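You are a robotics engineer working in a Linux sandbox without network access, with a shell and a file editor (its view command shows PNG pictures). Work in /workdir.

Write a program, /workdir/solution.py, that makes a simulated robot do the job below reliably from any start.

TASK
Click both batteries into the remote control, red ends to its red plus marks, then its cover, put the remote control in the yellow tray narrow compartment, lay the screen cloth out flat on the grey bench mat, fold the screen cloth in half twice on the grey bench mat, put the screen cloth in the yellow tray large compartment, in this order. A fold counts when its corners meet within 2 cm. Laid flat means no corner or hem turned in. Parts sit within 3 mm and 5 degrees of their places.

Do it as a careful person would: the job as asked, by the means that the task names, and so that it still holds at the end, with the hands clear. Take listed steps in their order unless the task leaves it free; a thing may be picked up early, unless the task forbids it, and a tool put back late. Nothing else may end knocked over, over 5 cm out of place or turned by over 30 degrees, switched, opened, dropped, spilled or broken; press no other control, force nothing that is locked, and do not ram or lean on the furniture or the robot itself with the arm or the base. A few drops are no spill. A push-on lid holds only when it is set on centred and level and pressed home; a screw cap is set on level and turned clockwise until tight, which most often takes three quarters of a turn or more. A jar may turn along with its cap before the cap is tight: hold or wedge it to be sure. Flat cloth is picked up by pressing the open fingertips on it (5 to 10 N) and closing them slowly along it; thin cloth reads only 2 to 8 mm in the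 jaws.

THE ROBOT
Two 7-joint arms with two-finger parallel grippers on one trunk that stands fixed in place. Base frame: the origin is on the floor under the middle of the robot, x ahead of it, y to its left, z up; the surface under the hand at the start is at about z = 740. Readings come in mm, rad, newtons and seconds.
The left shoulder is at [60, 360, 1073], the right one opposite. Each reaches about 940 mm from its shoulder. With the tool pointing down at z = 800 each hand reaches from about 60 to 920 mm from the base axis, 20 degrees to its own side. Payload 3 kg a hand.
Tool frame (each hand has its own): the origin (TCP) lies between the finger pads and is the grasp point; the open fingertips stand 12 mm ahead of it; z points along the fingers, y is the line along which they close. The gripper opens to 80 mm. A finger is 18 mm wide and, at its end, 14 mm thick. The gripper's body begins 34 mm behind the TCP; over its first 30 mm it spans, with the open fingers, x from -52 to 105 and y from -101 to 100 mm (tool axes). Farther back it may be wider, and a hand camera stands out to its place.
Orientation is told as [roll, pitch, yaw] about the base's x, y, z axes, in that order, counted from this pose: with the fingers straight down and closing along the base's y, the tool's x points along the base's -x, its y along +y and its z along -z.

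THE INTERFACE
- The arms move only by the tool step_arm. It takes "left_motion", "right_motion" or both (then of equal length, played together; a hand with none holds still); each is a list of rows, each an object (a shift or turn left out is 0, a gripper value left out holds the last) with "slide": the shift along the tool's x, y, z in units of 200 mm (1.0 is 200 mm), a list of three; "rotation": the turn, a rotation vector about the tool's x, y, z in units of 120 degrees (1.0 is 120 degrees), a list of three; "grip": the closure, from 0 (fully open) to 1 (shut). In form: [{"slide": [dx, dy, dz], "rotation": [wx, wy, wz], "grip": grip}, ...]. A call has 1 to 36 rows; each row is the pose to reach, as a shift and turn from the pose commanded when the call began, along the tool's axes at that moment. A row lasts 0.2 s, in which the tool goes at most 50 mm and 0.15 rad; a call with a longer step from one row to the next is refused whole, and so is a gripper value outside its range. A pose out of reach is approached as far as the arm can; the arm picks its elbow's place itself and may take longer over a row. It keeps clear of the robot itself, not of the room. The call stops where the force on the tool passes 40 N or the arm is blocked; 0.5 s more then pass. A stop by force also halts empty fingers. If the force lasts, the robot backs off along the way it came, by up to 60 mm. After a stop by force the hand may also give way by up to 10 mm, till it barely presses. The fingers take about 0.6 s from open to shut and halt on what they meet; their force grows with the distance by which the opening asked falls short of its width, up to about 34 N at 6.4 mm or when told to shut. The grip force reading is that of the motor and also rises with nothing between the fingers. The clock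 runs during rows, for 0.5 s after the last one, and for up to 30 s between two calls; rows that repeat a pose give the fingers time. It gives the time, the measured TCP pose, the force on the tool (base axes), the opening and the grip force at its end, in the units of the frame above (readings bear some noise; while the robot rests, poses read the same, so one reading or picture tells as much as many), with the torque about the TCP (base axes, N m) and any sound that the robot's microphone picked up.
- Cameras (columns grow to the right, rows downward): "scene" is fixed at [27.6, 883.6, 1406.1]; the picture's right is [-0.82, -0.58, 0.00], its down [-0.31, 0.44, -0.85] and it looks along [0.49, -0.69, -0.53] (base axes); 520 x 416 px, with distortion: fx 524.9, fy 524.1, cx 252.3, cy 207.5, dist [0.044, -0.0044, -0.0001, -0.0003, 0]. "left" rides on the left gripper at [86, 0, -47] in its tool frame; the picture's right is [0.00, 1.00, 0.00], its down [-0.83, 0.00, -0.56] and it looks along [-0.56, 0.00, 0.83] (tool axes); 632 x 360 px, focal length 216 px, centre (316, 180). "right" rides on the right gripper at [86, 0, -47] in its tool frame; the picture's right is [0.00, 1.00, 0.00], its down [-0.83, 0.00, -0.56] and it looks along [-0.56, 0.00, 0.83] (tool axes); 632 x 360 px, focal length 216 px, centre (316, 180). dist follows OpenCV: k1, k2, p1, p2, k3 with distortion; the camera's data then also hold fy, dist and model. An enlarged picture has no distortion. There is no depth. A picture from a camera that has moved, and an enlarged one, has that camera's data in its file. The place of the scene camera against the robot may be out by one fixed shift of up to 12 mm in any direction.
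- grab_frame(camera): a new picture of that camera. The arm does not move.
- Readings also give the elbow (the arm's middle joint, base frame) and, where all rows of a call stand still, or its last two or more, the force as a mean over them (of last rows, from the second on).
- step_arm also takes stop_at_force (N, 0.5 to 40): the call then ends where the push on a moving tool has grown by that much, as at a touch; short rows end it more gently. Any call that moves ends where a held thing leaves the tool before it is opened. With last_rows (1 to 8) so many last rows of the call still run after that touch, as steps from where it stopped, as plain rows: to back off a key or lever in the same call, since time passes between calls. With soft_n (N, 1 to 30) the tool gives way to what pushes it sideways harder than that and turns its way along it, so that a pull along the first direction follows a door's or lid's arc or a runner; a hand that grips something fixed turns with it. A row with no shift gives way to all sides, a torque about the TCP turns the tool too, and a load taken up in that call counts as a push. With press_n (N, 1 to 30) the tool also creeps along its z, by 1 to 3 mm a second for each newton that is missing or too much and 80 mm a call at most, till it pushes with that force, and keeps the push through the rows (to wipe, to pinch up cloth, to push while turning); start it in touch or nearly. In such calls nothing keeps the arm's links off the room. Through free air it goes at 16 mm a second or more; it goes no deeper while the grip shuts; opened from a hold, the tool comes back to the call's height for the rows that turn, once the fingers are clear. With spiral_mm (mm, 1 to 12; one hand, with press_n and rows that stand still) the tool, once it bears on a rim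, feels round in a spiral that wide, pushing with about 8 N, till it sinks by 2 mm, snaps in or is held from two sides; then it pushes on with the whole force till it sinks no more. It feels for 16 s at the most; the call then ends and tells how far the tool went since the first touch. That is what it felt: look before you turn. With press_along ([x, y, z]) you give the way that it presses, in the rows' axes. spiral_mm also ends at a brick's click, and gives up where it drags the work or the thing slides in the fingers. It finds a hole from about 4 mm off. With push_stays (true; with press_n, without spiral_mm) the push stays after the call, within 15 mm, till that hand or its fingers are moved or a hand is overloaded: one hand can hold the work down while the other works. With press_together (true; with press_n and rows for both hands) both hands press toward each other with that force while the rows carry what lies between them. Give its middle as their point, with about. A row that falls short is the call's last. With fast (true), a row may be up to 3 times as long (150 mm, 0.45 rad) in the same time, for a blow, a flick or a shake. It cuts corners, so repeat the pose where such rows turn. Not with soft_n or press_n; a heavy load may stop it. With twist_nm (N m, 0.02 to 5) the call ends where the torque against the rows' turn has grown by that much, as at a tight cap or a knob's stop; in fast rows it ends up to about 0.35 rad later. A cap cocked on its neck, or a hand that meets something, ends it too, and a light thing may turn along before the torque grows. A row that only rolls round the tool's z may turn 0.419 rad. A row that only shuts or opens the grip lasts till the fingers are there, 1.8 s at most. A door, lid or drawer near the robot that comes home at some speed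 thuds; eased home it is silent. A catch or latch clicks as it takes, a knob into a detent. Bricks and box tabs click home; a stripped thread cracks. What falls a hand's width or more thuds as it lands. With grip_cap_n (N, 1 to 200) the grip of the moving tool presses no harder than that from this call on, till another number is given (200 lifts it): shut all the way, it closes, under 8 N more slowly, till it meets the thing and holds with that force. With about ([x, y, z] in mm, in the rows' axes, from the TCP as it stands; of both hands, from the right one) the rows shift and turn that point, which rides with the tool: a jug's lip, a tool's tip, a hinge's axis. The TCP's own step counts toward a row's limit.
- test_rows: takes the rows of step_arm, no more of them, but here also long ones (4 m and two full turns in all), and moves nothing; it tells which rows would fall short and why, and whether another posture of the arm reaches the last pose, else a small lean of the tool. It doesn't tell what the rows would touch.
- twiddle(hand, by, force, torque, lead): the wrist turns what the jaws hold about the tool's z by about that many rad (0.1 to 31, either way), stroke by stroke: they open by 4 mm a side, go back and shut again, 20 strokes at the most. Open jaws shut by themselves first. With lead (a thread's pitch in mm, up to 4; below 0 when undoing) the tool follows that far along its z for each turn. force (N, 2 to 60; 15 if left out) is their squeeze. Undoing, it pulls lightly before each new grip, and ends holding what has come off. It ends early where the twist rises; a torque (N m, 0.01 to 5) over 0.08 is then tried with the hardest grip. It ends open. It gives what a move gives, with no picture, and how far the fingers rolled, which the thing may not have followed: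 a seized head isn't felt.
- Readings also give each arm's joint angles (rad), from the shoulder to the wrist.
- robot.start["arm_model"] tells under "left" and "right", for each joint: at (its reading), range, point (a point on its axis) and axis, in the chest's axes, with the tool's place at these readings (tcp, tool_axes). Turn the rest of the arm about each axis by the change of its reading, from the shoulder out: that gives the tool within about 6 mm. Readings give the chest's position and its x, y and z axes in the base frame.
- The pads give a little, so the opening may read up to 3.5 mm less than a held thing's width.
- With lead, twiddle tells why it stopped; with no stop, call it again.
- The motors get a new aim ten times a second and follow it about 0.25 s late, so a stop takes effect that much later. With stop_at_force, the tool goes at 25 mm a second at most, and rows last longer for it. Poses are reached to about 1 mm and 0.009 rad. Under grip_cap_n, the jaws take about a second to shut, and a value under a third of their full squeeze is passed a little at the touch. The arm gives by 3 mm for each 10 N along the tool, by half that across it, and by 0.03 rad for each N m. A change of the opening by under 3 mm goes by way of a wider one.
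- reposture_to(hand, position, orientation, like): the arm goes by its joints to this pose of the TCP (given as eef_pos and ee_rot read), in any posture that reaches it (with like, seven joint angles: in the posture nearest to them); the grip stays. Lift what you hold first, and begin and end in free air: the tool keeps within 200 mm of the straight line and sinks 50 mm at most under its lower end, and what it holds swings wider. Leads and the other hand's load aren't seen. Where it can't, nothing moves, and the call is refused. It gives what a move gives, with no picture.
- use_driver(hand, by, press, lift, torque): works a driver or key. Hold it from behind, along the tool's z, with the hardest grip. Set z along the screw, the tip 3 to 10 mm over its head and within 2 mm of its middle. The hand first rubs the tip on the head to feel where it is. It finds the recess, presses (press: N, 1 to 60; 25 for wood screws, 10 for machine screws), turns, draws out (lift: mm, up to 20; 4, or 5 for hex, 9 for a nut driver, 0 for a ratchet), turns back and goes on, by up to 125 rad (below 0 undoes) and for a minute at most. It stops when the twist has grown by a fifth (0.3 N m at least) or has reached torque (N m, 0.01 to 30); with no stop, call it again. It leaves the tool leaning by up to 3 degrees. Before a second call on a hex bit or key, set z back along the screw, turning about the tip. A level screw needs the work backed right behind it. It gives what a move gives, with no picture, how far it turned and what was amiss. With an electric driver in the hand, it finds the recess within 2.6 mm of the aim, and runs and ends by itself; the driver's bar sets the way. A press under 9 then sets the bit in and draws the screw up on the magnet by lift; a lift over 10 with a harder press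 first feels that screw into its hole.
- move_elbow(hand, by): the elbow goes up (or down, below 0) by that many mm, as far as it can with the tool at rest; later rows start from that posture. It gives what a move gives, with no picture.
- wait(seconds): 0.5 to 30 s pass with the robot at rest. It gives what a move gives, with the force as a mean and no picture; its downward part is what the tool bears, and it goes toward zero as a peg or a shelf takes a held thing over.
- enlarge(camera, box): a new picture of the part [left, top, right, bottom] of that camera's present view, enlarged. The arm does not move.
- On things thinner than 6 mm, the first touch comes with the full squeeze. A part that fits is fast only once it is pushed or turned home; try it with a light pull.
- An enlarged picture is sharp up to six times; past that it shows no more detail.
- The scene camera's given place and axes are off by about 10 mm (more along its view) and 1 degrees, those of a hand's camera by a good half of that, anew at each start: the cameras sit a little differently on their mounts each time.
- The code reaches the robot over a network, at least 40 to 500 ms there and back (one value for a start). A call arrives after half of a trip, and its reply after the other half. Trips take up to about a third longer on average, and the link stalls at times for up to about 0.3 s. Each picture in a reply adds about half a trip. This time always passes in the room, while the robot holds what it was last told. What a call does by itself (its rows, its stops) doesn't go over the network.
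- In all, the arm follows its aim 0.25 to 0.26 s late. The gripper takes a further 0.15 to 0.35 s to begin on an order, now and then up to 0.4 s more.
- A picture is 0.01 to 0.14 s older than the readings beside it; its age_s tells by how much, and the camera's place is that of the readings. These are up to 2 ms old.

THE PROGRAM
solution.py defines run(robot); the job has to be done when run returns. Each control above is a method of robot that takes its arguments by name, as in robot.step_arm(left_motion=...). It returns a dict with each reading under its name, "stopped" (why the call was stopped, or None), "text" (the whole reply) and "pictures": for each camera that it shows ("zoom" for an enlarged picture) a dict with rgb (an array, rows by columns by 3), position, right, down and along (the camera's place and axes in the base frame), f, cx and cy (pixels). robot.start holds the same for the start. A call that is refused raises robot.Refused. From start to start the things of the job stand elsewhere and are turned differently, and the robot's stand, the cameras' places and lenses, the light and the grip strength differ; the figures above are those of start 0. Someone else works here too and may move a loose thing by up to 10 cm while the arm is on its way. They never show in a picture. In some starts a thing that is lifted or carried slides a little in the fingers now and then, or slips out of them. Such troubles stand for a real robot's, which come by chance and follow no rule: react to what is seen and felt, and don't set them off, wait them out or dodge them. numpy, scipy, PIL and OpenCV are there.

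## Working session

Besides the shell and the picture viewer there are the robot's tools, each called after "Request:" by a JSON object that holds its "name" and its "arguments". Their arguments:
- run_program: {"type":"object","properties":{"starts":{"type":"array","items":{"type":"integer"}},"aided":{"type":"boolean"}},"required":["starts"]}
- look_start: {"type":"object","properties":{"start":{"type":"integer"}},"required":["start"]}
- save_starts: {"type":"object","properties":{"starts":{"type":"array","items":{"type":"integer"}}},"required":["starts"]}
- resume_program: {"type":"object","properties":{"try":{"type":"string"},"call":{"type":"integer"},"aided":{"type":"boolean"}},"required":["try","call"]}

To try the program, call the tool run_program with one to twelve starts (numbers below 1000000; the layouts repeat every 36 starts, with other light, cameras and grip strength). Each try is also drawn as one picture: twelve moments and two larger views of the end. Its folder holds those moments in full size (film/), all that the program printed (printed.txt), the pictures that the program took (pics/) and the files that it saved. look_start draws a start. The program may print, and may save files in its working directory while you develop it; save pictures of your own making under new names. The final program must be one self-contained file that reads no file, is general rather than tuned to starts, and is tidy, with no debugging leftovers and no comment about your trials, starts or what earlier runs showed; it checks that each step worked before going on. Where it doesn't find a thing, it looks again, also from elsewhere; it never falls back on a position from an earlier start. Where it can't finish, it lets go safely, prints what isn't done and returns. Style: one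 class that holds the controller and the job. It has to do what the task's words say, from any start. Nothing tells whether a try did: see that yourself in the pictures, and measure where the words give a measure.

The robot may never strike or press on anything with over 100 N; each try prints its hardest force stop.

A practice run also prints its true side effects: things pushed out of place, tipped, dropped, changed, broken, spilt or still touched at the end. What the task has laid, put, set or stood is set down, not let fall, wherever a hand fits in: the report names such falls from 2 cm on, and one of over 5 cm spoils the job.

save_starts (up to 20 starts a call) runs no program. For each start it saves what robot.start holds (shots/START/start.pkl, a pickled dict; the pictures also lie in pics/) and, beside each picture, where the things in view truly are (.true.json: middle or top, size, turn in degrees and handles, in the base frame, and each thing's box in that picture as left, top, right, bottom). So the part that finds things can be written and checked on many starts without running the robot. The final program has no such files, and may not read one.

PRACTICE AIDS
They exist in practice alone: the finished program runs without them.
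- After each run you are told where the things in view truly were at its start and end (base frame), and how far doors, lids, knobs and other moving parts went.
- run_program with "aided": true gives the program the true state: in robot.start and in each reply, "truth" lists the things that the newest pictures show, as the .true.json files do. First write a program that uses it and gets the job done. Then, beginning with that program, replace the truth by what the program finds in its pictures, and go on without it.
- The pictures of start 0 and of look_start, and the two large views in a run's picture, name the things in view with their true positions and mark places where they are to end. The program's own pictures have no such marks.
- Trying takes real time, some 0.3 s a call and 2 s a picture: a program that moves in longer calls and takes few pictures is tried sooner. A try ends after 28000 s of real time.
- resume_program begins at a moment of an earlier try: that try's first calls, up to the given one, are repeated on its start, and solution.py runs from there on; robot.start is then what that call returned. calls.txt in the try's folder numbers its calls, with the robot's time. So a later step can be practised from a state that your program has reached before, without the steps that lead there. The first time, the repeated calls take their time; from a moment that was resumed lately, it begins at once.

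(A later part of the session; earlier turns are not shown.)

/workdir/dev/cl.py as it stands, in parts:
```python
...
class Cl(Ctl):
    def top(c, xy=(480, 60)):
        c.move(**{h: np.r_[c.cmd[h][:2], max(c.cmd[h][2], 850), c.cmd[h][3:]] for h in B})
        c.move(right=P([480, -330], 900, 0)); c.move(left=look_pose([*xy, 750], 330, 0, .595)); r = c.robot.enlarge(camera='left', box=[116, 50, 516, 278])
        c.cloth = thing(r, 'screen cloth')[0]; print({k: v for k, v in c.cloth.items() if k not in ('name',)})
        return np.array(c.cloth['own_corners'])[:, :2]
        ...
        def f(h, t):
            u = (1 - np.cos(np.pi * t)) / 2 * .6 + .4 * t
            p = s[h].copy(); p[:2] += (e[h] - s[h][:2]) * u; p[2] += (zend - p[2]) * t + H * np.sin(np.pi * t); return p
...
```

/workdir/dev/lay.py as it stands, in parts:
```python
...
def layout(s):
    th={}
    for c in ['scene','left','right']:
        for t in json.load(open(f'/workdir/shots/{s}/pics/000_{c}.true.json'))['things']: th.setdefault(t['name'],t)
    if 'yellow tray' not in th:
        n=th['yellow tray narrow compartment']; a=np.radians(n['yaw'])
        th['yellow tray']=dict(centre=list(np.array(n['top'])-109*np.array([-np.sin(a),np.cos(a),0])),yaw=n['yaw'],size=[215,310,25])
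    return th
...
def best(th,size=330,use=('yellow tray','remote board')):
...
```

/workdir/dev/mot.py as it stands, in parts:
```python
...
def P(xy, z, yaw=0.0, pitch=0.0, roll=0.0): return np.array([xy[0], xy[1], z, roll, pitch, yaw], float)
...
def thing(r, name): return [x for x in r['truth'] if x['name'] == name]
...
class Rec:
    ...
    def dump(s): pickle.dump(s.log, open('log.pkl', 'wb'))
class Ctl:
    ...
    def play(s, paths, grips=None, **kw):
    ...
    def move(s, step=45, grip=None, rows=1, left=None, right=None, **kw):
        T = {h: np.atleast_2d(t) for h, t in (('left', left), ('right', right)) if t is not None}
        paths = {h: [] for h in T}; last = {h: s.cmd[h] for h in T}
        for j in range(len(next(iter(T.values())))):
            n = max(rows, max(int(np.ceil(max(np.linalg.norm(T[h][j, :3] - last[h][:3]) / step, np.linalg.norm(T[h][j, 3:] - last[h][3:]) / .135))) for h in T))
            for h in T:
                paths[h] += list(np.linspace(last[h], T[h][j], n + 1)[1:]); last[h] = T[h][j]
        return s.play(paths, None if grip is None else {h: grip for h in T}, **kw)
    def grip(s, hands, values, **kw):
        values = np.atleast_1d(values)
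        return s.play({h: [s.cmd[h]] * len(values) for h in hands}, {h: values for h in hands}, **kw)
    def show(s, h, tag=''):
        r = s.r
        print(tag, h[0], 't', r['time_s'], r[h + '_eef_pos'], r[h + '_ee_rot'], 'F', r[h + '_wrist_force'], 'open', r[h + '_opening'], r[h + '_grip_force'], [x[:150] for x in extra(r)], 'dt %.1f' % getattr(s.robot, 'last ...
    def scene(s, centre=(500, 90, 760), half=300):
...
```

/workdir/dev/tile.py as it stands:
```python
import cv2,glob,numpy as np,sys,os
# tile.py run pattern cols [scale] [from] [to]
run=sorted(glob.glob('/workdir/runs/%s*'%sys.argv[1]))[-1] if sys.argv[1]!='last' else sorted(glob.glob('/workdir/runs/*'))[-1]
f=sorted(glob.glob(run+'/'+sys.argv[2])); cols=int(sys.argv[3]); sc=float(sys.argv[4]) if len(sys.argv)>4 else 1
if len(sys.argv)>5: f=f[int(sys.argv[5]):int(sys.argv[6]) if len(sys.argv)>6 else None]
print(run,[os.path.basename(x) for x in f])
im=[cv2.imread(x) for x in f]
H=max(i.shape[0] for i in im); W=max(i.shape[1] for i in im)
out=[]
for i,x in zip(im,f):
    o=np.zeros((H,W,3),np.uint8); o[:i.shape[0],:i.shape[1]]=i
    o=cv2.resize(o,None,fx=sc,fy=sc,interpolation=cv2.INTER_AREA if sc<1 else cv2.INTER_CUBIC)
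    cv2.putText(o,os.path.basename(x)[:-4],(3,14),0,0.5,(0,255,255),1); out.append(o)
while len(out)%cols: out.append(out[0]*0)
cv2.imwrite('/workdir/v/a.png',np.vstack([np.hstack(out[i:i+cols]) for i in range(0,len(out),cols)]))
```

View /workdir/v/a.png

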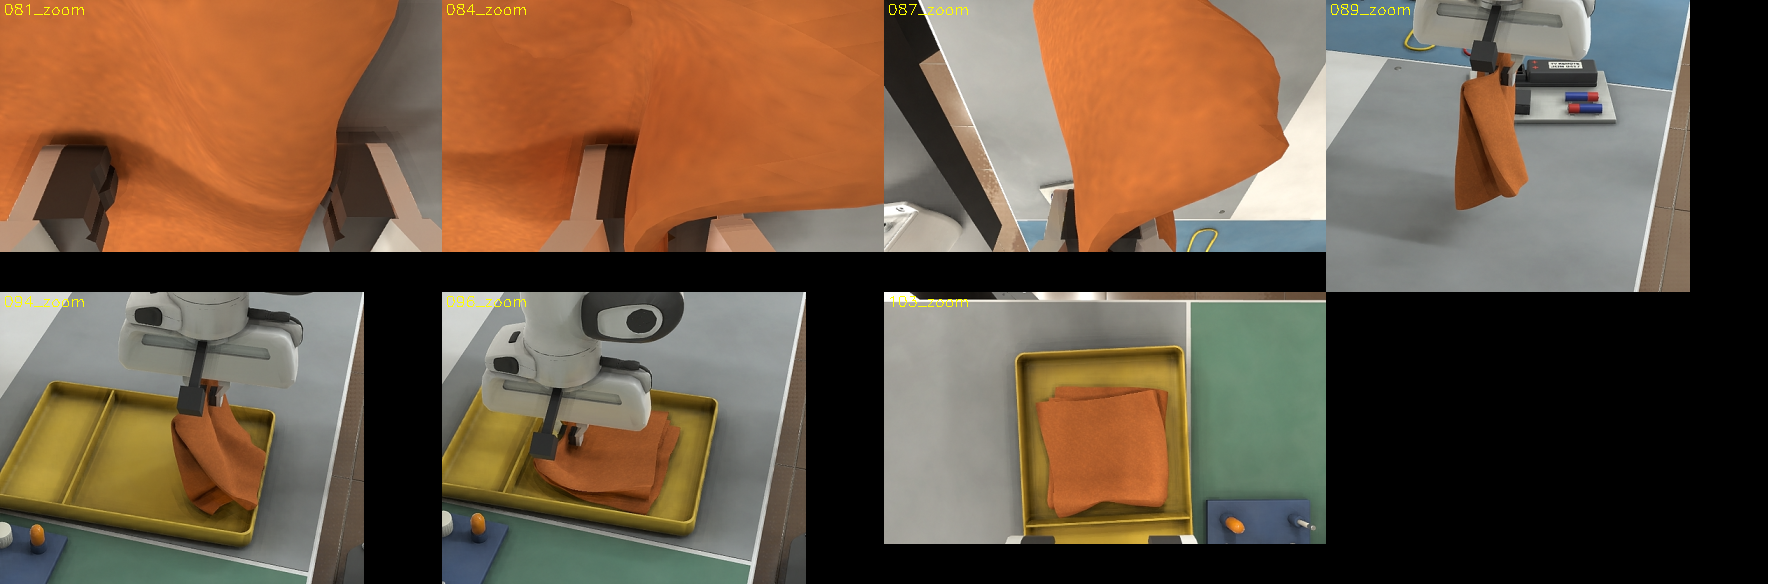

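```bash
cd /workdir
python3 - <<'EOF'
import sys; sys.path.insert(0,'dev')
from lay import *
for s in range(36):
    th=layout(s); t=th['yellow tray']; a=np.radians(t['yaw']); u=np.array([-np.sin(a),np.cos(a)]); c=np.array(t['centre'][:2])-44*u
    r=np.array(th['remote control']['centre'][:2]); n=np.array(t['centre'][:2])+109*u
    v=np.array([-u[1],u[0]]); R=np.array([60,-360]); L=np.array([60,360])
    print(s,'large',c.round(),'yaw',t['yaw'],'right hand dist far/near',round(np.linalg.norm(c-75*v+90*u-R)),round(np.linalg.norm(c-75*v-65*u-R)),'| remote',r,th['remote control']['yaw'],'from L',round(np.linalg.norm(r-L)),'narrow from L',round(np.linalg.norm(n-L)),'| room',best(th)[0], th['grey bench mat']['top'][:2])
EOF
```

```text
0 large [426. 369.] yaw -78.0 right hand dist far/near 822 716 | remote [ 347. -201.] 64.0 from L 630 narrow from L 517 | room 4 [480.0, 111.0]
1 large [451. 384.] yaw -79.0 right hand dist far/near 846 741 | remote [ 379. -177.] 98.0 from L 625 narrow from L 544 | room -1 [480.0, 111.0]
2 large [471. 351.] yaw -67.0 right hand dist far/near 856 725 | remote [ 400. -142.] 94.0 from L 606 narrow from L 555 | room -43 [480.0, 111.0]
3 large [469. 398.] yaw -90.0 right hand dist far/near 846 765 | remote [ 483. -230.] -173.0 from L 726 narrow from L 563 | room 29 [480.0, 111.0]
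4 large [447. 358.] yaw -86.0 right hand dist far/near 809 718 | remote [ 530. -159.] -171.0 from L 700 narrow from L 540 | room -22 [480.0, 111.0]
5 large [464. 402.] yaw -116.0 right hand dist far/near 796 788 | remote [ 451. -130.] 53.0 from L 627 narrow from L 543 | room -32 [480.0, 111.0]
6 large [417. 439.] yaw -105.0 right hand dist far/near 822 793 | remote [ 396. -265.] 91.0 from L 710 narrow from L 507 | room 55 [480.0, 160.0]
7 large [566. 391.] yaw -90.0 right hand dist far/near 901 807 | remote [ 591. -170.] -130.0 from L 750 narrow from L 660 | room -18 [530.0, 60.0]
8 large [454. 349.] yaw -78.0 right hand dist far/near 822 712 | remote [ 516. -209.] -55.0 from L 729 narrow from L 544 | room 5 [480.0, 111.0]
9 large [418. 365.] yaw -94.0 right hand dist far/near 781 715 | remote [ 352. -166.] 126.0 from L 602 narrow from L 511 | room -25 [480.0, 111.0]
10 large [436. 382.] yaw -78.0 right hand dist far/near 838 733 | remote [ 417. -171.] 88.0 from L 640 narrow from L 528 | room -3 [480.0, 111.0]
11 large [447. 425.] yaw -86.0 right hand dist far/near 864 778 | remote [ 374. -143.] -8.0 from L 593 narrow from L 545 | room 39 [480.0, 111.0]
12 large [435. 377.] yaw -81.0 right hand dist far/near 827 728 | remote [ 404. -131.] 117.0 from L 600 narrow from L 527 | room -39 [480.0, 111.0]
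13 large [462. 418.] yaw -83.0 right hand dist far/near 872 777 | remote [ 470. -135.] 68.0 from L 643 narrow from L 559 | room 1 [480.0, 111.0]
14 large [537. 329.] yaw -82.0 right hand dist far/near 852 739 | remote [ 488. -207.] -71.0 from L 710 narrow from L 629 | room -12 [530.0, 60.0]
15 large [513. 288.] yaw -68.0 right hand dist far/near 833 696 | remote [ 445. -248.] -178.0 from L 720 narrow from L 595 | room -28 [480.0, 60.0]
16 large [492. 412.] yaw -102.0 right hand dist far/near 847 795 | remote [ 453. -298.] -89.0 from L 766 narrow from L 582 | room 59 [480.0, 111.0]
17 large [427. 502.] yaw -108.0 right hand dist far/near 875 858 | remote [ 503. -124.] 12.0 from L 656 narrow from L 521 | room 37 [480.0, 210.0]
18 large [540. 380.] yaw -96.0 right hand dist far/near 863 786 | remote [487. -90.] 73.0 from L 620 narrow from L 632 | room -43 [530.0, 111.0]
19 large [494. 378.] yaw -73.0 right hand dist far/near 880 758 | remote [ 487. -283.] 162.0 from L 772 narrow from L 584 | room 25 [480.0, 111.0]
20 large [466. 400.] yaw -71.0 right hand dist far/near 884 763 | remote [ 413. -119.] 43.0 from L 595 narrow from L 558 | room -16 [480.0, 111.0]
21 large [525. 385.] yaw -87.0 right hand dist far/near 876 779 | remote [ 400. -198.] -81.0 from L 653 narrow from L 619 | room 15 [480.0, 111.0]
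22 large [432. 504.] yaw -76.0 right hand dist far/near 943 842 | remote [511.  41.] -18.0 from L 552 narrow from L 551 | room -27 [480.0, 210.0]
23 large [495. 312.] yaw -101.0 right hand dist far/near 773 708 | remote [ 421. -209.] 83.0 from L 674 narrow from L 590 | room -13 [480.0, 10.0]
24 large [500. 400.] yaw -82.0 right hand dist far/near 883 779 | remote [ 476. -255.] -164.0 from L 742 narrow from L 595 | room 37 [480.0, 111.0]
25 large [410. 410.] yaw -83.0 right hand dist far/near 837 748 | remote [ 434. -270.] 153.0 from L 733 narrow from L 507 | room 40 [480.0, 111.0]
26 large [476. 333.] yaw -77.0 right hand dist far/near 825 709 | remote [ 403. -274.] 165.0 from L 721 narrow from L 565 | room 6 [480.0, 60.0]
27 large [525. 374.] yaw -88.0 right hand dist far/near 866 771 | remote [ 380. -349.] 174.0 from L 778 narrow from L 618 | room 59 [480.0, 111.0]
28 large [507. 470.] yaw -92.0 right hand dist far/near 922 847 | remote [489. -60.] -172.0 from L 600 narrow from L 609 | room -21 [480.0, 210.0]
29 large [463. 375.] yaw -64.0 right hand dist far/near 876 742 | remote [ 361. -239.] 128.0 from L 670 narrow from L 547 | room -9 [480.0, 111.0]
30 large [505. 356.] yaw -100.0 right hand dist far/near 814 749 | remote [ 476. -199.] 73.0 from L 697 narrow from L 596 | room 2 [480.0, 111.0]
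31 large [485. 295.] yaw -70.0 right hand dist far/near 815 684 | remote [ 446. -407.] -122.0 from L 859 narrow from L 569 | room 40 [480.0, 10.0]
32 large [411. 401.] yaw -84.0 right hand dist far/near 828 741 | remote [ 479. -205.] 154.0 from L 703 narrow from L 507 | room 7 [480.0, 111.0]
33 large [514. 356.] yaw -72.0 right hand dist far/near 877 751 | remote [435. -72.] 58.0 from L 572 narrow from L 601 | room -70 [480.0, 111.0]
34 large [502. 379.] yaw -104.0 right hand dist far/near 822 771 | remote [ 482. -149.] -95.0 from L 661 narrow from L 591 | room -15 [480.0, 111.0]
35 large [438. 445.] yaw -87.0 right hand dist far/near 873 793 | remote [ 456. -308.] -165.0 from L 777 narrow from L 539 | room 59 [480.0, 111.0]
```

```bash
cd /workdir; cat > dev/e15.py <<'EOF'
def run(robot):
    robot = Rec(robot); c = Cl(robot); h = 'left'; yaw = 0
    def see(z=None, cen=(500, 60)):
        r = c.robot.enlarge(camera=h, box=[106, 90, 526, 330] if z else [176, 180, 456, 338]); print({k: v for k, v in thing(r, 'screen cloth')[0].items() if k in ('own_corners', 'top_z')})
        if z: c.scene(centre=(*cen, z), half=220)
    W = 60; g0 = 1 - W / 80; n = 6; x = 515; y = 170 - W / 2; roll = -.04
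    c.move(left=P([x, y], 820, yaw, 0, roll), grip=g0); c.move(left=P([x, y], 757, yaw, 0, roll), step=20)
    c.move(left=c.cmd[h], rows=3, press_n=3); c.show(h); see()
    d = np.array([0, -1, -roll, 0, 0, 0]) * (W - 10) / 2
    c.play({h: [c.cmd[h] + d * min(1, (i + 1) / n) for i in range(n + 2)]}, {h: [g0 + (1 - g0) * min(1, (i + 1) / n) for i in range(n + 2)]}); c.show(h, 'pinch'); see()
    p = c.cmd[h][:2]
    c.move(left=P(p + [0, 20], 790, yaw), step=15); see(760, (480, 150))
    c.move(left=P([450, 260], 800, yaw), step=20); c.move(left=P([440, 300], 825, yaw), step=20); see(770, (440, 280))
    T = np.array([438, 446]); a = np.radians(3); u = np.array([-np.sin(a), np.cos(a)]); f = lambda s, z: P(T + u * s, z, yaw + a)
    c.move(left=f(-60, 825), step=20); c.scene(centre=(440, 380, 780), half=220)
    c.move(left=f(20, 800), step=20); c.move(left=f(55, 768), step=20); c.scene(centre=(440, 446, 780), half=220)
    c.grip([h], [.55, .55]); c.move(left=f(55, 850))
    c.top(T)
    robot.dump()
EOF
cat dev/mot.py dev/cl.py dev/e15.py > solution.py
```

```text
(no output)
```

Request:
{"name": "resume_program", "arguments": {"try": "025_start35", "call": 59, "aided": true}}

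```text
start 35: the program ran to its end; ended at 116 s after 25 calls; force stops 0; side effects: none; picture: runs/027_start35/film.png
truly, at the start (base frame, mm): remote control middle [456.0, -308.0, 761.0], turned -165.0 degrees; battery middle [381.0, -260.0, 755.0], turned -165.0 degrees; battery middle [372.0, -225.0, 755.0], turned 15.0 degrees; battery cover middle [483.0, -216.0, 757.0], turned -171.0 degrees; yellow tray narrow compartment top [591.0, 453.0, 744.0], turned -87.0 degrees; screen cloth middle [539.0, 72.0, 753.0], its own corners [[446.0, -55.0, 741.0], [652.0, -11.0, 741.0], [627.0, 186.0, 744.0], [413.0, 145.0, 742.0]], 43% lying open; grey bench mat top [480.0, 111.0, 740.0], turned 0.0 degrees; yellow tray large compartment top [438.0, 446.0, 744.0], turned -87.0 degrees; remote board middle [445.0, -267.0, 745.0], turned 105.0 degrees; red loom middle [570.0, -436.0, 743.0]; red plug middle [547.0, -518.0, 745.0], turned -85.0 degrees; yellow loom middle [670.0, -436.0, 743.0]; red plug middle [593.0, -518.0, 745.0], turned -95.0 degrees; yellow plug middle [647.0, -518.0, 745.0], turned -76.0 degrees; yellow plug middle [693.0, -518.0, 745.0], turned -109.0 degrees
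truly, at the end (base frame, mm): remote control middle [456.0, -308.0, 761.0], turned -165.0 degrees; battery middle [381.0, -260.0, 755.0], turned -165.0 degrees; battery middle [372.0, -225.0, 755.0], turned 15.0 degrees; battery cover middle [483.0, -216.0, 757.0], turned -171.0 degrees; yellow tray narrow compartment top [591.0, 453.0, 744.0], turned -87.0 degrees; screen cloth middle [445.0, 450.0, 751.0], its own corners [[356.0, 377.0, 745.0], [399.0, 350.0, 745.0], [377.0, 376.0, 746.0], [364.0, 378.0, 745.0]], 27% lying open; grey bench mat top [480.0, 111.0, 740.0], turned 0.0 degrees; yellow tray large compartment top [437.0, 446.0, 744.0], turned -87.0 degrees; remote board middle [445.0, -267.0, 745.0], turned 105.0 degrees; red loom middle [570.0, -436.0, 743.0]; yellow tray middle [482.0, 448.0, 752.0], turned -87.0 degrees; red plug middle [547.0, -518.0, 745.0], turned -85.0 degrees; red plug middle [593.0, -518.0, 745.0], turned -95.0 degrees; yellow loom middle [670.0, -436.0, 743.0]; pilot bulb middle [550.0, 610.0, 765.0], turned -90.0 degrees; yellow plug middle [647.0, -518.0, 745.0], turned -76.0 degrees
 l t 96.4 [514.9, 139.1, 754.6] [-0.039, 0.004, 0.0] F [-0.6, 1.3, 4.3] open 60.5 0.0 [] dt 4.0
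{'top_z': 769.0, 'own_corners': [[430.0, -5.0, 743.0], [439.0, 12.0, 741.0], [438.0, 15.0, 742.0], [433.0, 5.0, 741.0]]}
pinch l t 98.8 [515.6, 114.8, 755.9] [-0.037, 0.002, 0.002] F [-0.1, 1.5, 3.6] open 4.2 4.8 [] dt 11.2
{'top_z': 776.0, 'own_corners': [[429.0, -3.0, 744.0], [440.0, 7.0, 741.0], [438.0, 10.0, 742.0], [434.0, 0.0, 741.0]]}
{'top_z': 812.0, 'own_corners': [[432.0, 21.0, 745.0], [443.0, 22.0, 741.0], [441.0, 27.0, 742.0], [435.0, 22.0, 743.0]]}
  cloth {'centre': [518.0, 89.0, 757.0], 'top_z': 812.0, 'own_corners': [[432.0, 21.0, 745.0], [443.0, 22.0, 741.0], [441.0, 27.0, 742.0], [435.0, 22.0, 743.0]], 'lies_open': 0.22}
{'top_z': 847.0, 'own_corners': [[359.0, 210.0, 742.0], [387.0, 194.0, 741.0], [375.0, 212.0, 741.0], [363.0, 212.0, 741.0]]}
  cloth {'centre': [447.0, 266.0, 775.0], 'top_z': 847.0, 'own_corners': [[359.0, 210.0, 742.0], [387.0, 194.0, 741.0], [375.0, 212.0, 741.0], [363.0, 212.0, 741.0]], 'lies_open': 0.19}
  cloth {'centre': [449.0, 345.0, 779.0], 'top_z': 847.0, 'own_corners': [[365.0, 283.0, 742.0], [397.0, 265.0, 741.0], [381.0, 284.0, 741.0], [369.0, 285.0, 741.0]], 'lies_open': 0.21}
  cloth {'centre': [445.0, 448.0, 752.0], 'top_z': 791.0, 'own_corners': [[357.0, 377.0, 745.0], [399.0, 350.0, 745.0], [377.0, 376.0, 746.0], [364.0, 378.0, 745.0]], 'lies_open': 0.25}
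{'centre': [445.0, 450.0, 751.0], 'corners': [[516.0, 520.0, 767.0], [365.0, 525.0, 774.0], [356.0, 377.0, 745.0], [523.0, 380.0, 750.0]], 'top_z': 776.0, 'own_corners': [[356.0, 377.0, 745.0], [399.0, 350.0, 745.0], [377.0, 376.0, 746.0], [364.0, 378.0, 745.0]], 'lies_open': 0.27}
```

```bash
cd /workdir; python3 dev/tile.py last 'pics/*zoom.png' 4 0.7 -9
```

```text
/workdir/runs/027_start35 ['083_zoom.png', '085_zoom.png', '088_zoom.png', '090_zoom.png', '093_zoom.png', '094_zoom.png', '097_zoom.png', '100_zoom.png', '107_zoom.png']
```

View /workdir/v/a.png

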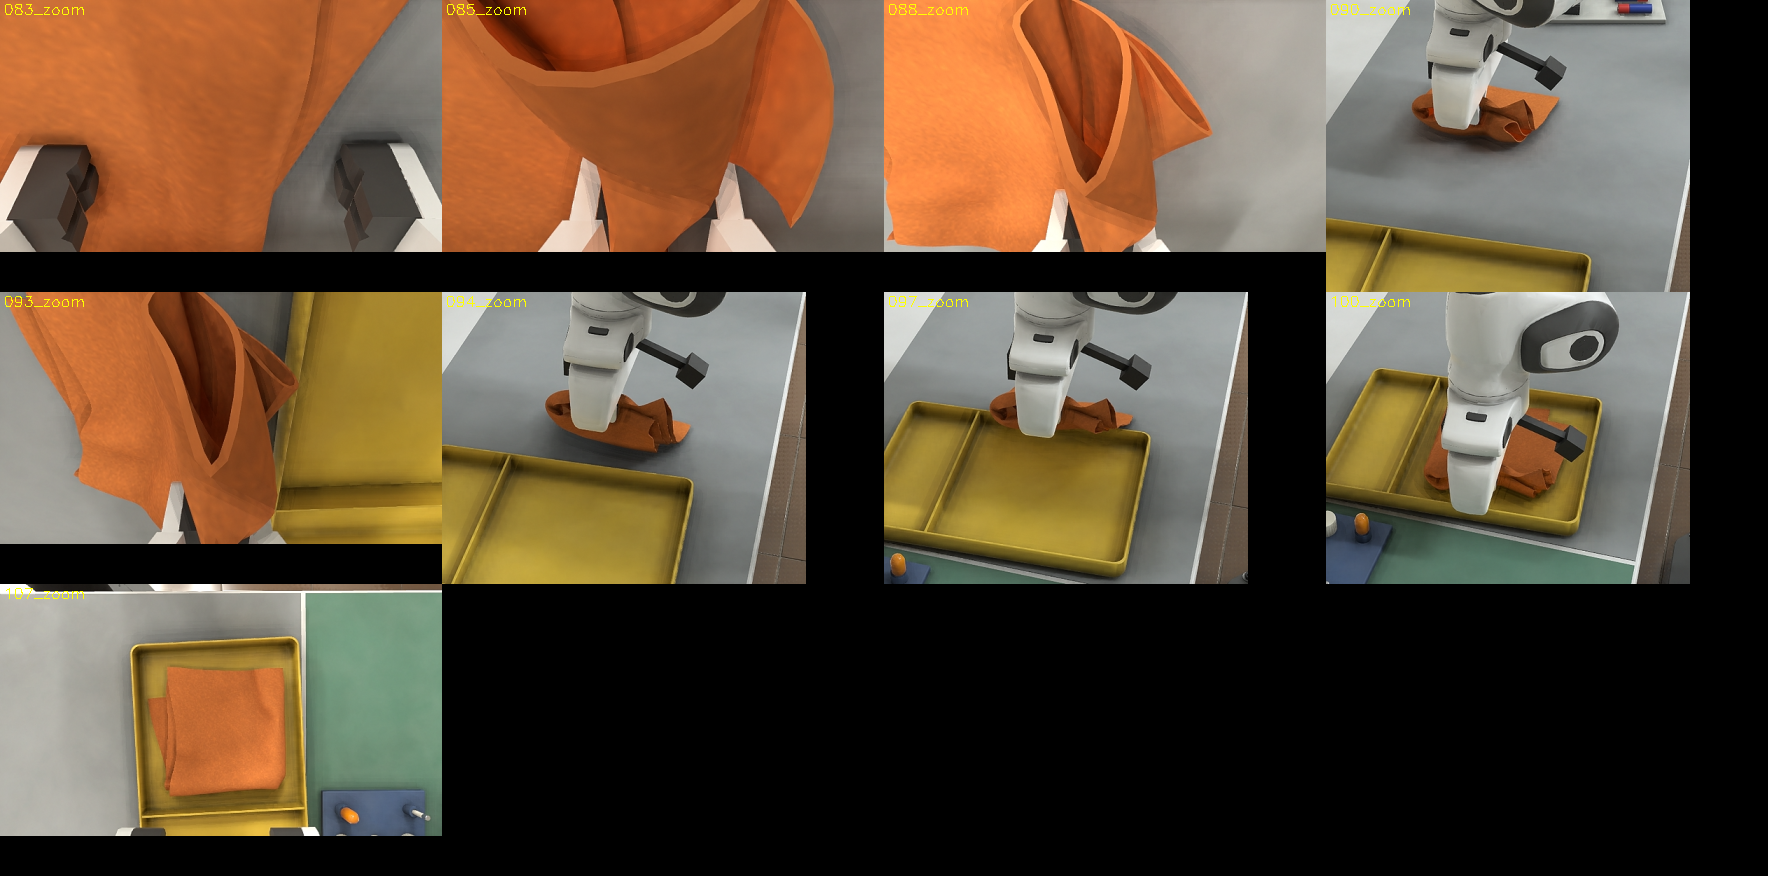

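```bash
cd /workdir
cat > dev/e16.py <<'EOF'
def run(robot):
    robot = Rec(robot); c = Cl(robot); h = 'left'; a = np.radians(42); yaw = a - np.pi / 2; u = np.array([np.cos(a), np.sin(a)])
    def see(z=None, cen=(500, 60)):
        r = c.robot.enlarge(camera=h, box=[106, 90, 526, 330] if z else [176, 180, 456, 338]); print({k: v for k, v in thing(r, 'screen cloth')[0].items() if k in ('own_corners', 'top_z')})
        if z: c.scene(centre=(*cen, z), half=220)
    W = 56; g0 = 1 - W / 80; n = 6; xy = np.array([595, 151]) - u * W / 2; roll = -.06
    c.move(left=P(xy, 820, yaw, 0, roll), grip=g0); c.move(left=P(xy, 757, yaw, 0, roll), step=20)
    c.move(left=c.cmd[h], rows=3, press_n=3); c.show(h); see()
    d = np.r_[-u, 0, 0, 0, 0] * (W - 10) / 2
    c.play({h: [c.cmd[h] + d * min(1, (i + 1) / n) for i in range(n + 2)]}, {h: [g0 + (1 - g0) * min(1, (i + 1) / n) for i in range(n + 2)]}, grip_cap_n=30); c.show(h, 'pinch'); see()
    c.move(left=P([510, 80], 870, yaw), step=25); c.move(left=P([450, 40], 990, yaw), step=25); see(880, (450, 40))
    T = np.array([438, 446]); a = np.radians(48); yaw = a - np.pi / 2; u = np.array([np.cos(a), np.sin(a)]); f = lambda s, z: P(T + u * s, z, yaw)
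    c.move(left=f(-125, 990), step=30); c.move(left=f(-125, 960), step=20); c.move(left=f(-70, 920), step=20); c.scene(centre=(440, 446, 800), half=220)
    c.move(left=f(85, 768), step=20); c.scene(centre=(440, 446, 780), half=220)
    c.grip([h], [.6, .6]); c.move(left=f(85, 850))
    c.top(T)
    robot.dump()
EOF
cat dev/mot.py dev/cl.py dev/e16.py > solution.py
```

```text
(no output)
```

Request:
{"name": "resume_program", "arguments": {"try": "025_start35", "call": 59, "aided": true}}

```text
start 35: the program ran to its end; ended at 119 s after 23 calls; force stops 0; side effects: none; picture: runs/028_start35/film.png
truly, at the start (base frame, mm): remote control middle [456.0, -308.0, 761.0], turned -165.0 degrees; battery middle [381.0, -260.0, 755.0], turned -165.0 degrees; battery middle [372.0, -225.0, 755.0], turned 15.0 degrees; battery cover middle [483.0, -216.0, 757.0], turned -171.0 degrees; yellow tray narrow compartment top [591.0, 453.0, 744.0], turned -87.0 degrees; screen cloth middle [539.0, 72.0, 753.0], its own corners [[446.0, -55.0, 741.0], [652.0, -11.0, 741.0], [627.0, 186.0, 744.0], [413.0, 145.0, 742.0]], 43% lying open; grey bench mat top [480.0, 111.0, 740.0], turned 0.0 degrees; yellow tray large compartment top [438.0, 446.0, 744.0], turned -87.0 degrees; remote board middle [445.0, -267.0, 745.0], turned 105.0 degrees; red loom middle [570.0, -436.0, 743.0]; red plug middle [547.0, -518.0, 745.0], turned -85.0 degrees; yellow loom middle [670.0, -436.0, 743.0]; red plug middle [593.0, -518.0, 745.0], turned -95.0 degrees; yellow plug middle [647.0, -518.0, 745.0], turned -76.0 degrees; yellow plug middle [693.0, -518.0, 745.0], turned -109.0 degrees
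truly, at the end (base frame, mm): remote control middle [456.0, -308.0, 761.0], turned -165.0 degrees; battery middle [381.0, -260.0, 755.0], turned -165.0 degrees; battery middle [372.0, -225.0, 755.0], turned 15.0 degrees; battery cover middle [483.0, -216.0, 757.0], turned -171.0 degrees; yellow tray narrow compartment top [591.0, 453.0, 744.0], turned -87.0 degrees; screen cloth middle [466.0, 467.0, 752.0], its own corners [[383.0, 380.0, 746.0], [423.0, 377.0, 747.0], [382.0, 418.0, 745.0], [390.0, 394.0, 745.0]], 26% lying open; grey bench mat top [480.0, 111.0, 740.0], turned 0.0 degrees; yellow tray large compartment top [438.0, 446.0, 744.0], turned -87.0 degrees; remote board middle [445.0, -267.0, 745.0], turned 105.0 degrees; red loom middle [570.0, -436.0, 743.0]; yellow tray middle [482.0, 448.0, 752.0], turned -87.0 degrees; red plug middle [547.0, -518.0, 745.0], turned -85.0 degrees; red plug middle [593.0, -518.0, 745.0], turned -95.0 degrees; yellow loom middle [670.0, -436.0, 743.0]; pilot bulb middle [550.0, 610.0, 765.0], turned -90.0 degrees; yellow plug middle [647.0, -518.0, 745.0], turned -76.0 degrees
 l t 97.2 [574.0, 131.9, 754.8] [-0.058, 0.002, -0.832] F [-1.4, 1.5, 5.6] open 56.5 0.0 [] dt 5.4
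{'top_z': 770.0, 'own_corners': [[430.0, -5.0, 743.0], [439.0, 12.0, 741.0], [438.0, 15.0, 742.0], [433.0, 5.0, 741.0]]}
pinch l t 99.7 [556.0, 115.9, 755.9] [-0.06, 0.0, -0.839] F [-1.8, -0.1, 6.0] open 3.9 33.7 [] dt 13.4
{'top_z': 777.0, 'own_corners': [[431.0, -1.0, 745.0], [435.0, 11.0, 741.0], [435.0, 16.0, 742.0], [430.0, 7.0, 742.0]]}
{'top_z': 1011.0, 'own_corners': [[448.0, 31.0, 803.0], [473.0, 25.0, 804.0], [448.0, 63.0, 818.0], [447.0, 42.0, 810.0]]}
  cloth {'centre': [449.0, 36.0, 914.0], 'top_z': 1011.0, 'own_corners': [[445.0, 29.0, 803.0], [473.0, 26.0, 803.0], [445.0, 61.0, 817.0], [444.0, 41.0, 810.0]], 'lies_open': 0.11}
  cloth {'centre': [393.0, 388.0, 843.0], 'top_z': 940.0, 'own_corners': [[378.0, 374.0, 745.0], [413.0, 373.0, 745.0], [378.0, 411.0, 746.0], [388.0, 393.0, 745.0]], 'lies_open': 0.12}
  cloth {'centre': [461.0, 466.0, 753.0], 'top_z': 789.0, 'own_corners': [[384.0, 382.0, 746.0], [423.0, 377.0, 747.0], [383.0, 420.0, 745.0], [390.0, 396.0, 745.0]], 'lies_open': 0.23}
{'centre': [466.0, 467.0, 752.0], 'corners': [[528.0, 529.0, 771.0], [385.0, 534.0, 757.0], [383.0, 380.0, 746.0], [547.0, 394.0, 755.0]], 'top_z': 788.0, 'own_corners': [[383.0, 380.0, 746.0], [423.0, 377.0, 747.0], [382.0, 418.0, 745.0], [390.0, 394.0, 745.0]], 'lies_open': 0.26}
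```

```bash
cd /workdir; python3 dev/tile.py last 'pics/*zoom.png' 4 0.7 -7
```

```text
/workdir/runs/028_start35 ['083_zoom.png', '086_zoom.png', '089_zoom.png', '091_zoom.png', '096_zoom.png', '098_zoom.png', '105_zoom.png']
```

View /workdir/v/a.png

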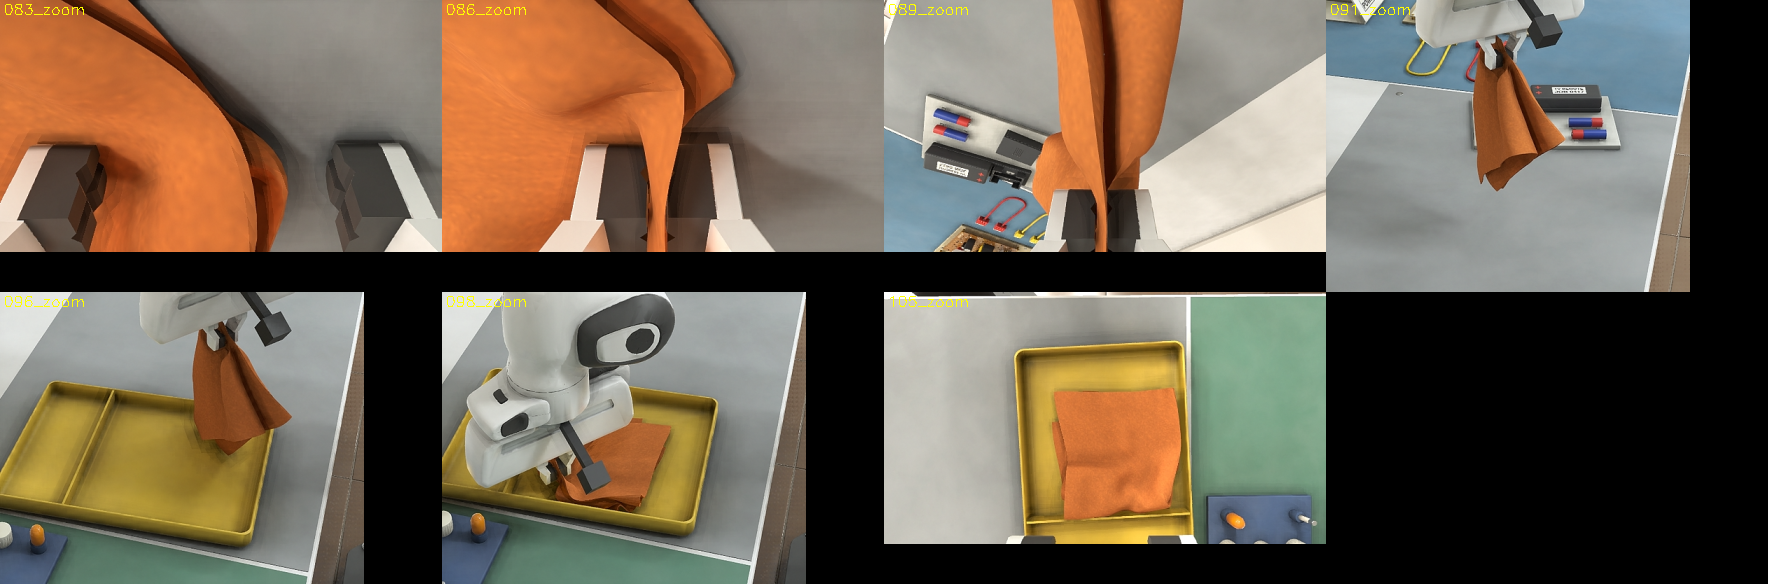

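```bash
cd /workdir
cat dev/ba2.py | head -70; python3 - <<'EOF'
import pickle, numpy as np, cv2
from scipy.spatial.transform import Rotation as Rot
print(cv2.__version__, hasattr(cv2,'SIFT_create'))
L=pickle.load(open('/workdir/runs/007_start13/log.pkl','rb'))
last=None
for n,kw,r in L[:22]:
    if 'right_eef_pos' in r: last=r
    for k,p in r.get('pictures',{}).items():
        if k=='zoom' or k=='right':
            R=Rot.from_euler('xyz',last['right_ee_rot']).as_matrix()@np.diag([-1,1,-1])
            print(n,k,np.round(R.T@(np.array(p['position'])-last['right_eef_pos']),2),np.round(R.T@p['along'],4),np.round(R.T@p['right'],4), p['f'],p['cx'],p['cy'],p['along'], [x for x in p if x!='rgb'] if n=='start' else '')
EOF
```

```text
import sys; sys.path.insert(0,'dev')
exec(open('dev/ba1.py').read().split("for mode in ('tcp','cam')")[0])
X=least_squares(res,np.r_[np.zeros(7),M.ravel()],args=('tcp',),loss='soft_l1',f_scale=0.2).x
def proj(v,P):
    C,c=campose(v,X,'tcp'); q=(P@U.T+O-c)@C; p=v['p']
    return q[...,:2]/q[...,2:]*p['f']*(1+X[6]/1000)+[p['cx'],p['cy']]
def ortho(v,z,x0=-92,x1=-8,y0=-27,y1=27,k=8):
    xs,ys=np.meshgrid(np.arange(x0,x1,1/k),np.arange(y1,y0,-1/k))
    px=proj(v,np.dstack([xs,ys,np.full_like(xs,z)])).astype(np.float32)
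    return cv2.remap(v['p']['rgb'],px[...,0],px[...,1],cv2.INTER_CUBIC)
def tri(pts):
    return least_squares(lambda P:np.concatenate([proj(V[i],P)-px for i,px in pts]),[-50,0,765.]).x
if __name__=='__main__':
    # gradient-consistency per height along wall tops
    ims=[]
    for z in (765,767,769,771):
        o=np.mean([ortho(V[i],z).astype(np.float32) for i in (3,5,7,11,13,15,1,9)],0)
        o=np.clip((o-40)*3,0,255).astype(np.uint8); cv2.putText(o,str(z),(5,20),0,.6,(255,255,0),2)
        for x in range(-90,-8,10): cv2.line(o,((x+92)*8,420),((x+92)*8,432),(255,0,0)); cv2.putText(o,str(x),((x+92)*8+2,428),0,.4,(255,0,0))
        for y in range(-20,21,10): cv2.line(o,(0,(27-y)*8),(12,(27-y)*8),(255,0,0))
        ims.append(o[:,:,::-1])
    cv2.imwrite('v/a.png',np.vstack([np.hstack(ims[:2]),np.hstack(ims[2:])]))
4.12.0 True
start right [ 85.5   0.5 -46.4] [-0.5619  0.0022  0.8272] [ 0.0015  1.     -0.0016] 215.9 316.0 180.0 [ 0.5619  0.0022 -0.8272] ['position', 'right', 'down', 'along', 'f', 'cx', 'cy', 'age_s']
enlarge zoom [ 86.32   0.32 -46.36] [-5.618e-01 -5.000e-04  8.273e-01] [0.0015 1.     0.0015] 681.7 316.0 180.0 [-0.2083 -0.5244 -0.8256] 
grab_frame right [ 86.32   0.32 -46.36] [-5.618e-01 -5.000e-04  8.273e-01] [0.0015 1.     0.0015] 215.9 316.0 180.0 [-0.2083 -0.5244 -0.8256] 
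enlarge zoom [ 86.15   0.35 -46.56] [-5.619e-01  4.000e-04  8.273e-01] [1.e-03 1.e+00 1.e-04] 1137.0 316.0 180.0 [-0.209  -0.518  -0.8295] 
enlarge zoom [ 85.42   0.49 -46.17] [-0.5615  0.0018  0.8275] [ 2.5e-03  1.0e+00 -5.0e-04] 681.7 316.0 180.0 [ 0.5172 -0.2077 -0.8303] 
grab_frame right [ 85.42   0.49 -46.17] [-0.5615  0.0018  0.8275] [ 2.600e-03  9.999e-01 -5.000e-04] 215.9 316.0 180.0 [ 0.5172 -0.2077 -0.8303] 
enlarge zoom [ 85.43   0.39 -46.63] [-0.5615  0.0015  0.8275] [ 0.0011  1.     -0.0012] 1137.0 316.0 180.0 [ 0.5265 -0.2068 -0.8247] 
enlarge zoom [ 85.18   0.09 -46.77] [-0.5616  0.0011  0.8274] [2.4e-03 1.0e+00 2.0e-04] 681.7 316.0 180.0 [-0.011   0.0013 -0.9999] 
grab_frame right [ 85.18   0.09 -46.77] [-0.5616  0.0011  0.8274] [2.500e-03 9.999e-01 3.000e-04] 215.9 316.0 180.0 [-0.011   0.0013 -0.9999] 
enlarge zoom [ 84.73   0.18 -47.  ] [-5.613e-01  8.000e-04  8.276e-01] [ 1.3e-03  1.0e+00 -1.0e-04] 1137.0 316.0 180.0 [ 9.e-04  5.e-03 -1.e+00] 
```

```bash
cd /workdir; mkdir -p src; cat > src/a_head.py <<'EOF'
"""Fits batteries and cover to a remote control, folds a screen cloth, and puts both in the tray.

Lengths are in mm and angles in rad. A pose is [x, y, z, roll, pitch, yaw] in the base frame.
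"""
from types import SimpleNamespace

import cv2
import numpy as np
from scipy.optimize import least_squares
from scipy.spatial.transform import Rotation

HANDS = ("left", "right")
SHOULDER = {"left": np.array([60.0, 360.0, 1073.0]), "right": np.array([60.0, -360.0, 1073.0])}
YAW_MIDDLE = {"left": -0.785, "right": 0.785}  # middle of the wrist's range, from the arm's heading
YAW_SPAN = 2.86
TOOL_DOWN = np.diag([-1.0, 1.0, -1.0])
CAMERA_PLACE = np.array([85.7, 0.0, -46.6])
CAMERA_AXES = np.array([[0.0, 1.0, 0.0], [-0.8272, 0.0, -0.5619], [-0.5619, 0.0, 0.8272]]).T
CAMERA_SIZE = np.array([632, 360])
CAMERA_FOCAL = 215.9
NADIR = 0.597  # the pitch at which a hand's camera looks straight down
TIP = 12.0  # from the grasp point to the fingertips
TABLE = 740.0


def heading(angle):
    return np.array([np.cos(angle), np.sin(angle)])


def angle_of(vector):
    return float(np.arctan2(vector[1], vector[0]))


def wrap(angle, about=0.0, period=2 * np.pi):
    return (angle - about + period / 2) % period - period / 2 + about


def turn(points, angle):
    return np.asarray(points, float) @ np.array([heading(angle), heading(angle + np.pi / 2)])


def pose(xy, z, yaw=0.0, pitch=0.0, roll=0.0):
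    return np.array([xy[0], xy[1], z, roll, pitch, yaw], float)


def axes_of(tool):
    return Rotation.from_euler("xyz", tool[3:]).as_matrix() @ TOOL_DOWN


def raised(tool, by):
    return tool + [0, 0, by, 0, 0, 0]


EOF
cat > src/b_motion.py <<'EOF'
class Job:
    """The controller and the job."""

    def __init__(self, robot):
        self.robot = robot
        self.reading = robot.start
        self.aim = {}
        for hand in HANDS:
            self.aim[hand] = np.r_[self.reading[hand + "_eef_pos"], self.reading[hand + "_ee_rot"]]
            self.aim[hand][5] = self.wrist_yaw(hand, self.aim[hand], self.aim[hand][5])
        self.lens = {hand: np.zeros(7) for hand in HANDS}
        self.white = {hand: np.ones(3) for hand in HANDS}
        self.heard = ""

    # ---- moving ----

    @staticmethod
    def arm_heading(hand, xy):
        return angle_of(np.asarray(xy[:2]) - SHOULDER[hand][:2])

    def wrist_yaw(self, hand, xy, yaw, period=2 * np.pi):
        """The yaw, give or take whole periods, that is nearest the middle of the wrist's range."""
        return wrap(yaw, self.arm_heading(hand, xy) + YAW_MIDDLE[hand], period)

    def measured(self, hand):
        tool = np.r_[self.reading[hand + "_eef_pos"], self.reading[hand + "_ee_rot"]]
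        tool[5] = wrap(tool[5], self.aim[hand][5])
        return tool

    def opening(self, hand):
        return self.reading[hand + "_opening"]

    def play(self, paths, openings=None, **options):
        """Runs each hand through its poses, a row each. Tells whether the last row was reached."""
        count = len(next(iter(paths.values())))
        done = 0
        while done < count:
            end = min(count, done + 36)
            while end > done + 1 and any(np.abs(path[end - 1] - self.aim[hand])[3:].sum() > 2.0
                                         for hand, path in paths.items()):
                end -= 1
            motions = {}
            for hand, path in paths.items():
                axes = axes_of(self.aim[hand])
                rows = motions[hand + "_motion"] = []
                for index in range(done, end):
                    spin = Rotation.from_matrix(axes.T @ axes_of(path[index])).as_rotvec()
                    rows.append({"slide": list(axes.T @ (path[index] - self.aim[hand])[:3] / 200),
                                 "rotation": list(spin / np.radians(120))})
                    if openings is not None:
                        rows[-1]["grip"] = 1 - float(np.broadcast_to(openings, count)[index]) / 80
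            self.reading = self.robot.step_arm(**motions, **options)
            self.heard += self.reading["text"].partition("heard:")[2].partition("\n")[0]
            short = bool(self.reading["stopped"]) or "out of reach" in self.reading["text"]
            for hand, path in paths.items():
                self.aim[hand] = np.array(path[end - 1])
                if short or "press_n" in options:
                    self.aim[hand] = self.measured(hand)
            if short:
                return False
            done = end
        return True

    def move(self, targets, step=45.0, opening=None, **options):
        """Moves the hands in straight lines through their one or more target poses."""
        targets = {hand: np.atleast_2d(way) for hand, way in targets.items()}
        paths = {hand: [self.aim[hand]] for hand in targets}
        for index in range(len(next(iter(targets.values())))):
            legs = [way[index] - paths[hand][-1] for hand, way in targets.items()]
            rows = max(max(np.linalg.norm(leg[:3]) / step, np.abs(leg[3:]).sum() / 0.145, 1) for leg in legs)
            for hand, way in targets.items():
                paths[hand] += list(np.linspace(paths[hand][-1], way[index], int(np.ceil(rows)) + 1)[1:])
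        return self.play({hand: path[1:] for hand, path in paths.items()}, opening, **options)

    def jaws(self, hands, openings, **options):
        """Takes the jaws through these openings with the hands at rest."""
        openings = np.atleast_1d(openings)
        return self.play({hand: [self.aim[hand]] * len(openings) for hand in hands}, openings, **options)

    # ---- seeing ----

    @staticmethod
    def viewpoint(target, distance, yaw, pitch=NADIR):
        """The tool pose that puts the target in the middle of the hand's picture."""
        tool = pose(target, target[2], yaw, pitch)
        tool[:3] -= axes_of(tool) @ (CAMERA_AXES[:, 2] * distance + CAMERA_PLACE)
        return tool

    def camera(self, view, lens=None):
        """Place, axes and focal length of the camera that took the view."""
        lens = self.lens[view.hand] if lens is None else lens
        axes = axes_of(view.tool)
        mount = CAMERA_AXES @ Rotation.from_rotvec(lens[3:6] / 200).as_matrix()
        return view.tool[:3] + axes @ (CAMERA_PLACE + lens[:3]), axes @ mount, view.focal * (1 + lens[6] / 200)

    def project(self, view, points, lens=None):
        place, axes, focal = self.camera(view, lens)
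        seen = (np.asarray(points, float) - place) @ axes
        return seen[..., :2] / np.maximum(seen[..., 2:], 1) * focal + view.centre

    def picture(self, hand, target=None, reach=None):
        """A view of all that the hand's camera sees, or an enlarged one of `reach` mm around the target."""
        view = SimpleNamespace(hand=hand, tool=self.measured(hand), focal=CAMERA_FOCAL, centre=CAMERA_SIZE / 2)
        if target is None:
            shot = self.robot.grab_frame(camera=hand)["pictures"][hand]
        else:
            place, axes, focal = self.camera(view)
            half = np.clip(reach * focal / ((target - place) @ axes[:, 2]), 30, 178) * CAMERA_SIZE / CAMERA_SIZE[1]
            middle = np.clip(self.project(view, target), half, CAMERA_SIZE - half)
            box = [int(edge) for edge in (*(middle - half), *(middle + half))]
            shot = self.robot.enlarge(camera=hand, box=box)["pictures"]["zoom"]
        view.rgb = np.asarray(shot["rgb"], np.uint8)
        view.focal, view.centre = shot["f"], np.array([shot["cx"], shot["cy"]])
        return view

EOF
cat > dev/rec.py <<'EOF'

import pickle, time
class Rec:
    def __init__(s, robot): s._r = robot; s.start = robot.start; s.Refused = robot.Refused; s.log = [('start', {}, robot.start)]; s.truth = {}; s.note(robot.start)
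    def note(s, r):
        for n in {t['name'] for t in r.get('truth', [])}: s.truth[n] = [t for t in r['truth'] if t['name'] == n]
    def __getattr__(s, n):
        f = getattr(s._r, n)
        def g(**kw):
            t = time.time(); r = f(**kw); r['real'] = time.time() - t; s.log.append((n, kw, r)); s.note(r); return r
        return g
    def dump(s): pickle.dump(s.log, open('log.pkl', 'wb'))
def extra(r):
    return [l[:160] for l in r['text'].split('\n') if not any(l.startswith(k) for k in ('left_', 'right_', 'chest', 'time_s', 'right joints', 'left joints'))]
EOF
cat > dev/t1.py <<'EOF'
def run(robot):
    t0 = time.time(); robot = Rec(robot); j = Job(robot); V = {}
    j.move({'left': j.viewpoint([480, 280, TABLE], 370, 0), 'right': j.viewpoint([480, -200, TABLE], 370, 0)})
    for h in HANDS: V[h] = [j.picture(h)]
    T = dict(robot.truth); tg = {'right': np.array(T['remote board'][0]['centre']) + [0, 0, 10], 'left': np.array(T['screen cloth'][0]['centre'])}
    for h in ('right', 'left'):
        o = 'left' if h == 'right' else 'right'
        j.move({o: pose([430, 430 if o == 'left' else -430], 1000)})
        az = j.arm_heading(h, tg[h])
        for dy, p, d in ((0, NADIR, 260), (.9, NADIR, 200), (0, .2, 190), (-.9, NADIR, 200), (0, .95, 210)):
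            if not j.move({h: j.viewpoint(tg[h], d, az + dy, p)}): print(h, dy, p, extra(j.reading))
            V[h].append(j.picture(h, tg[h], 95))
    pickle.dump((V, T), open('views.pkl', 'wb')); print('real', round(time.time() - t0), time.strftime('%X'))
EOF
cat src/a_head.py src/b_motion.py dev/rec.py dev/t1.py > solution.py
```

```text
(no output)
```

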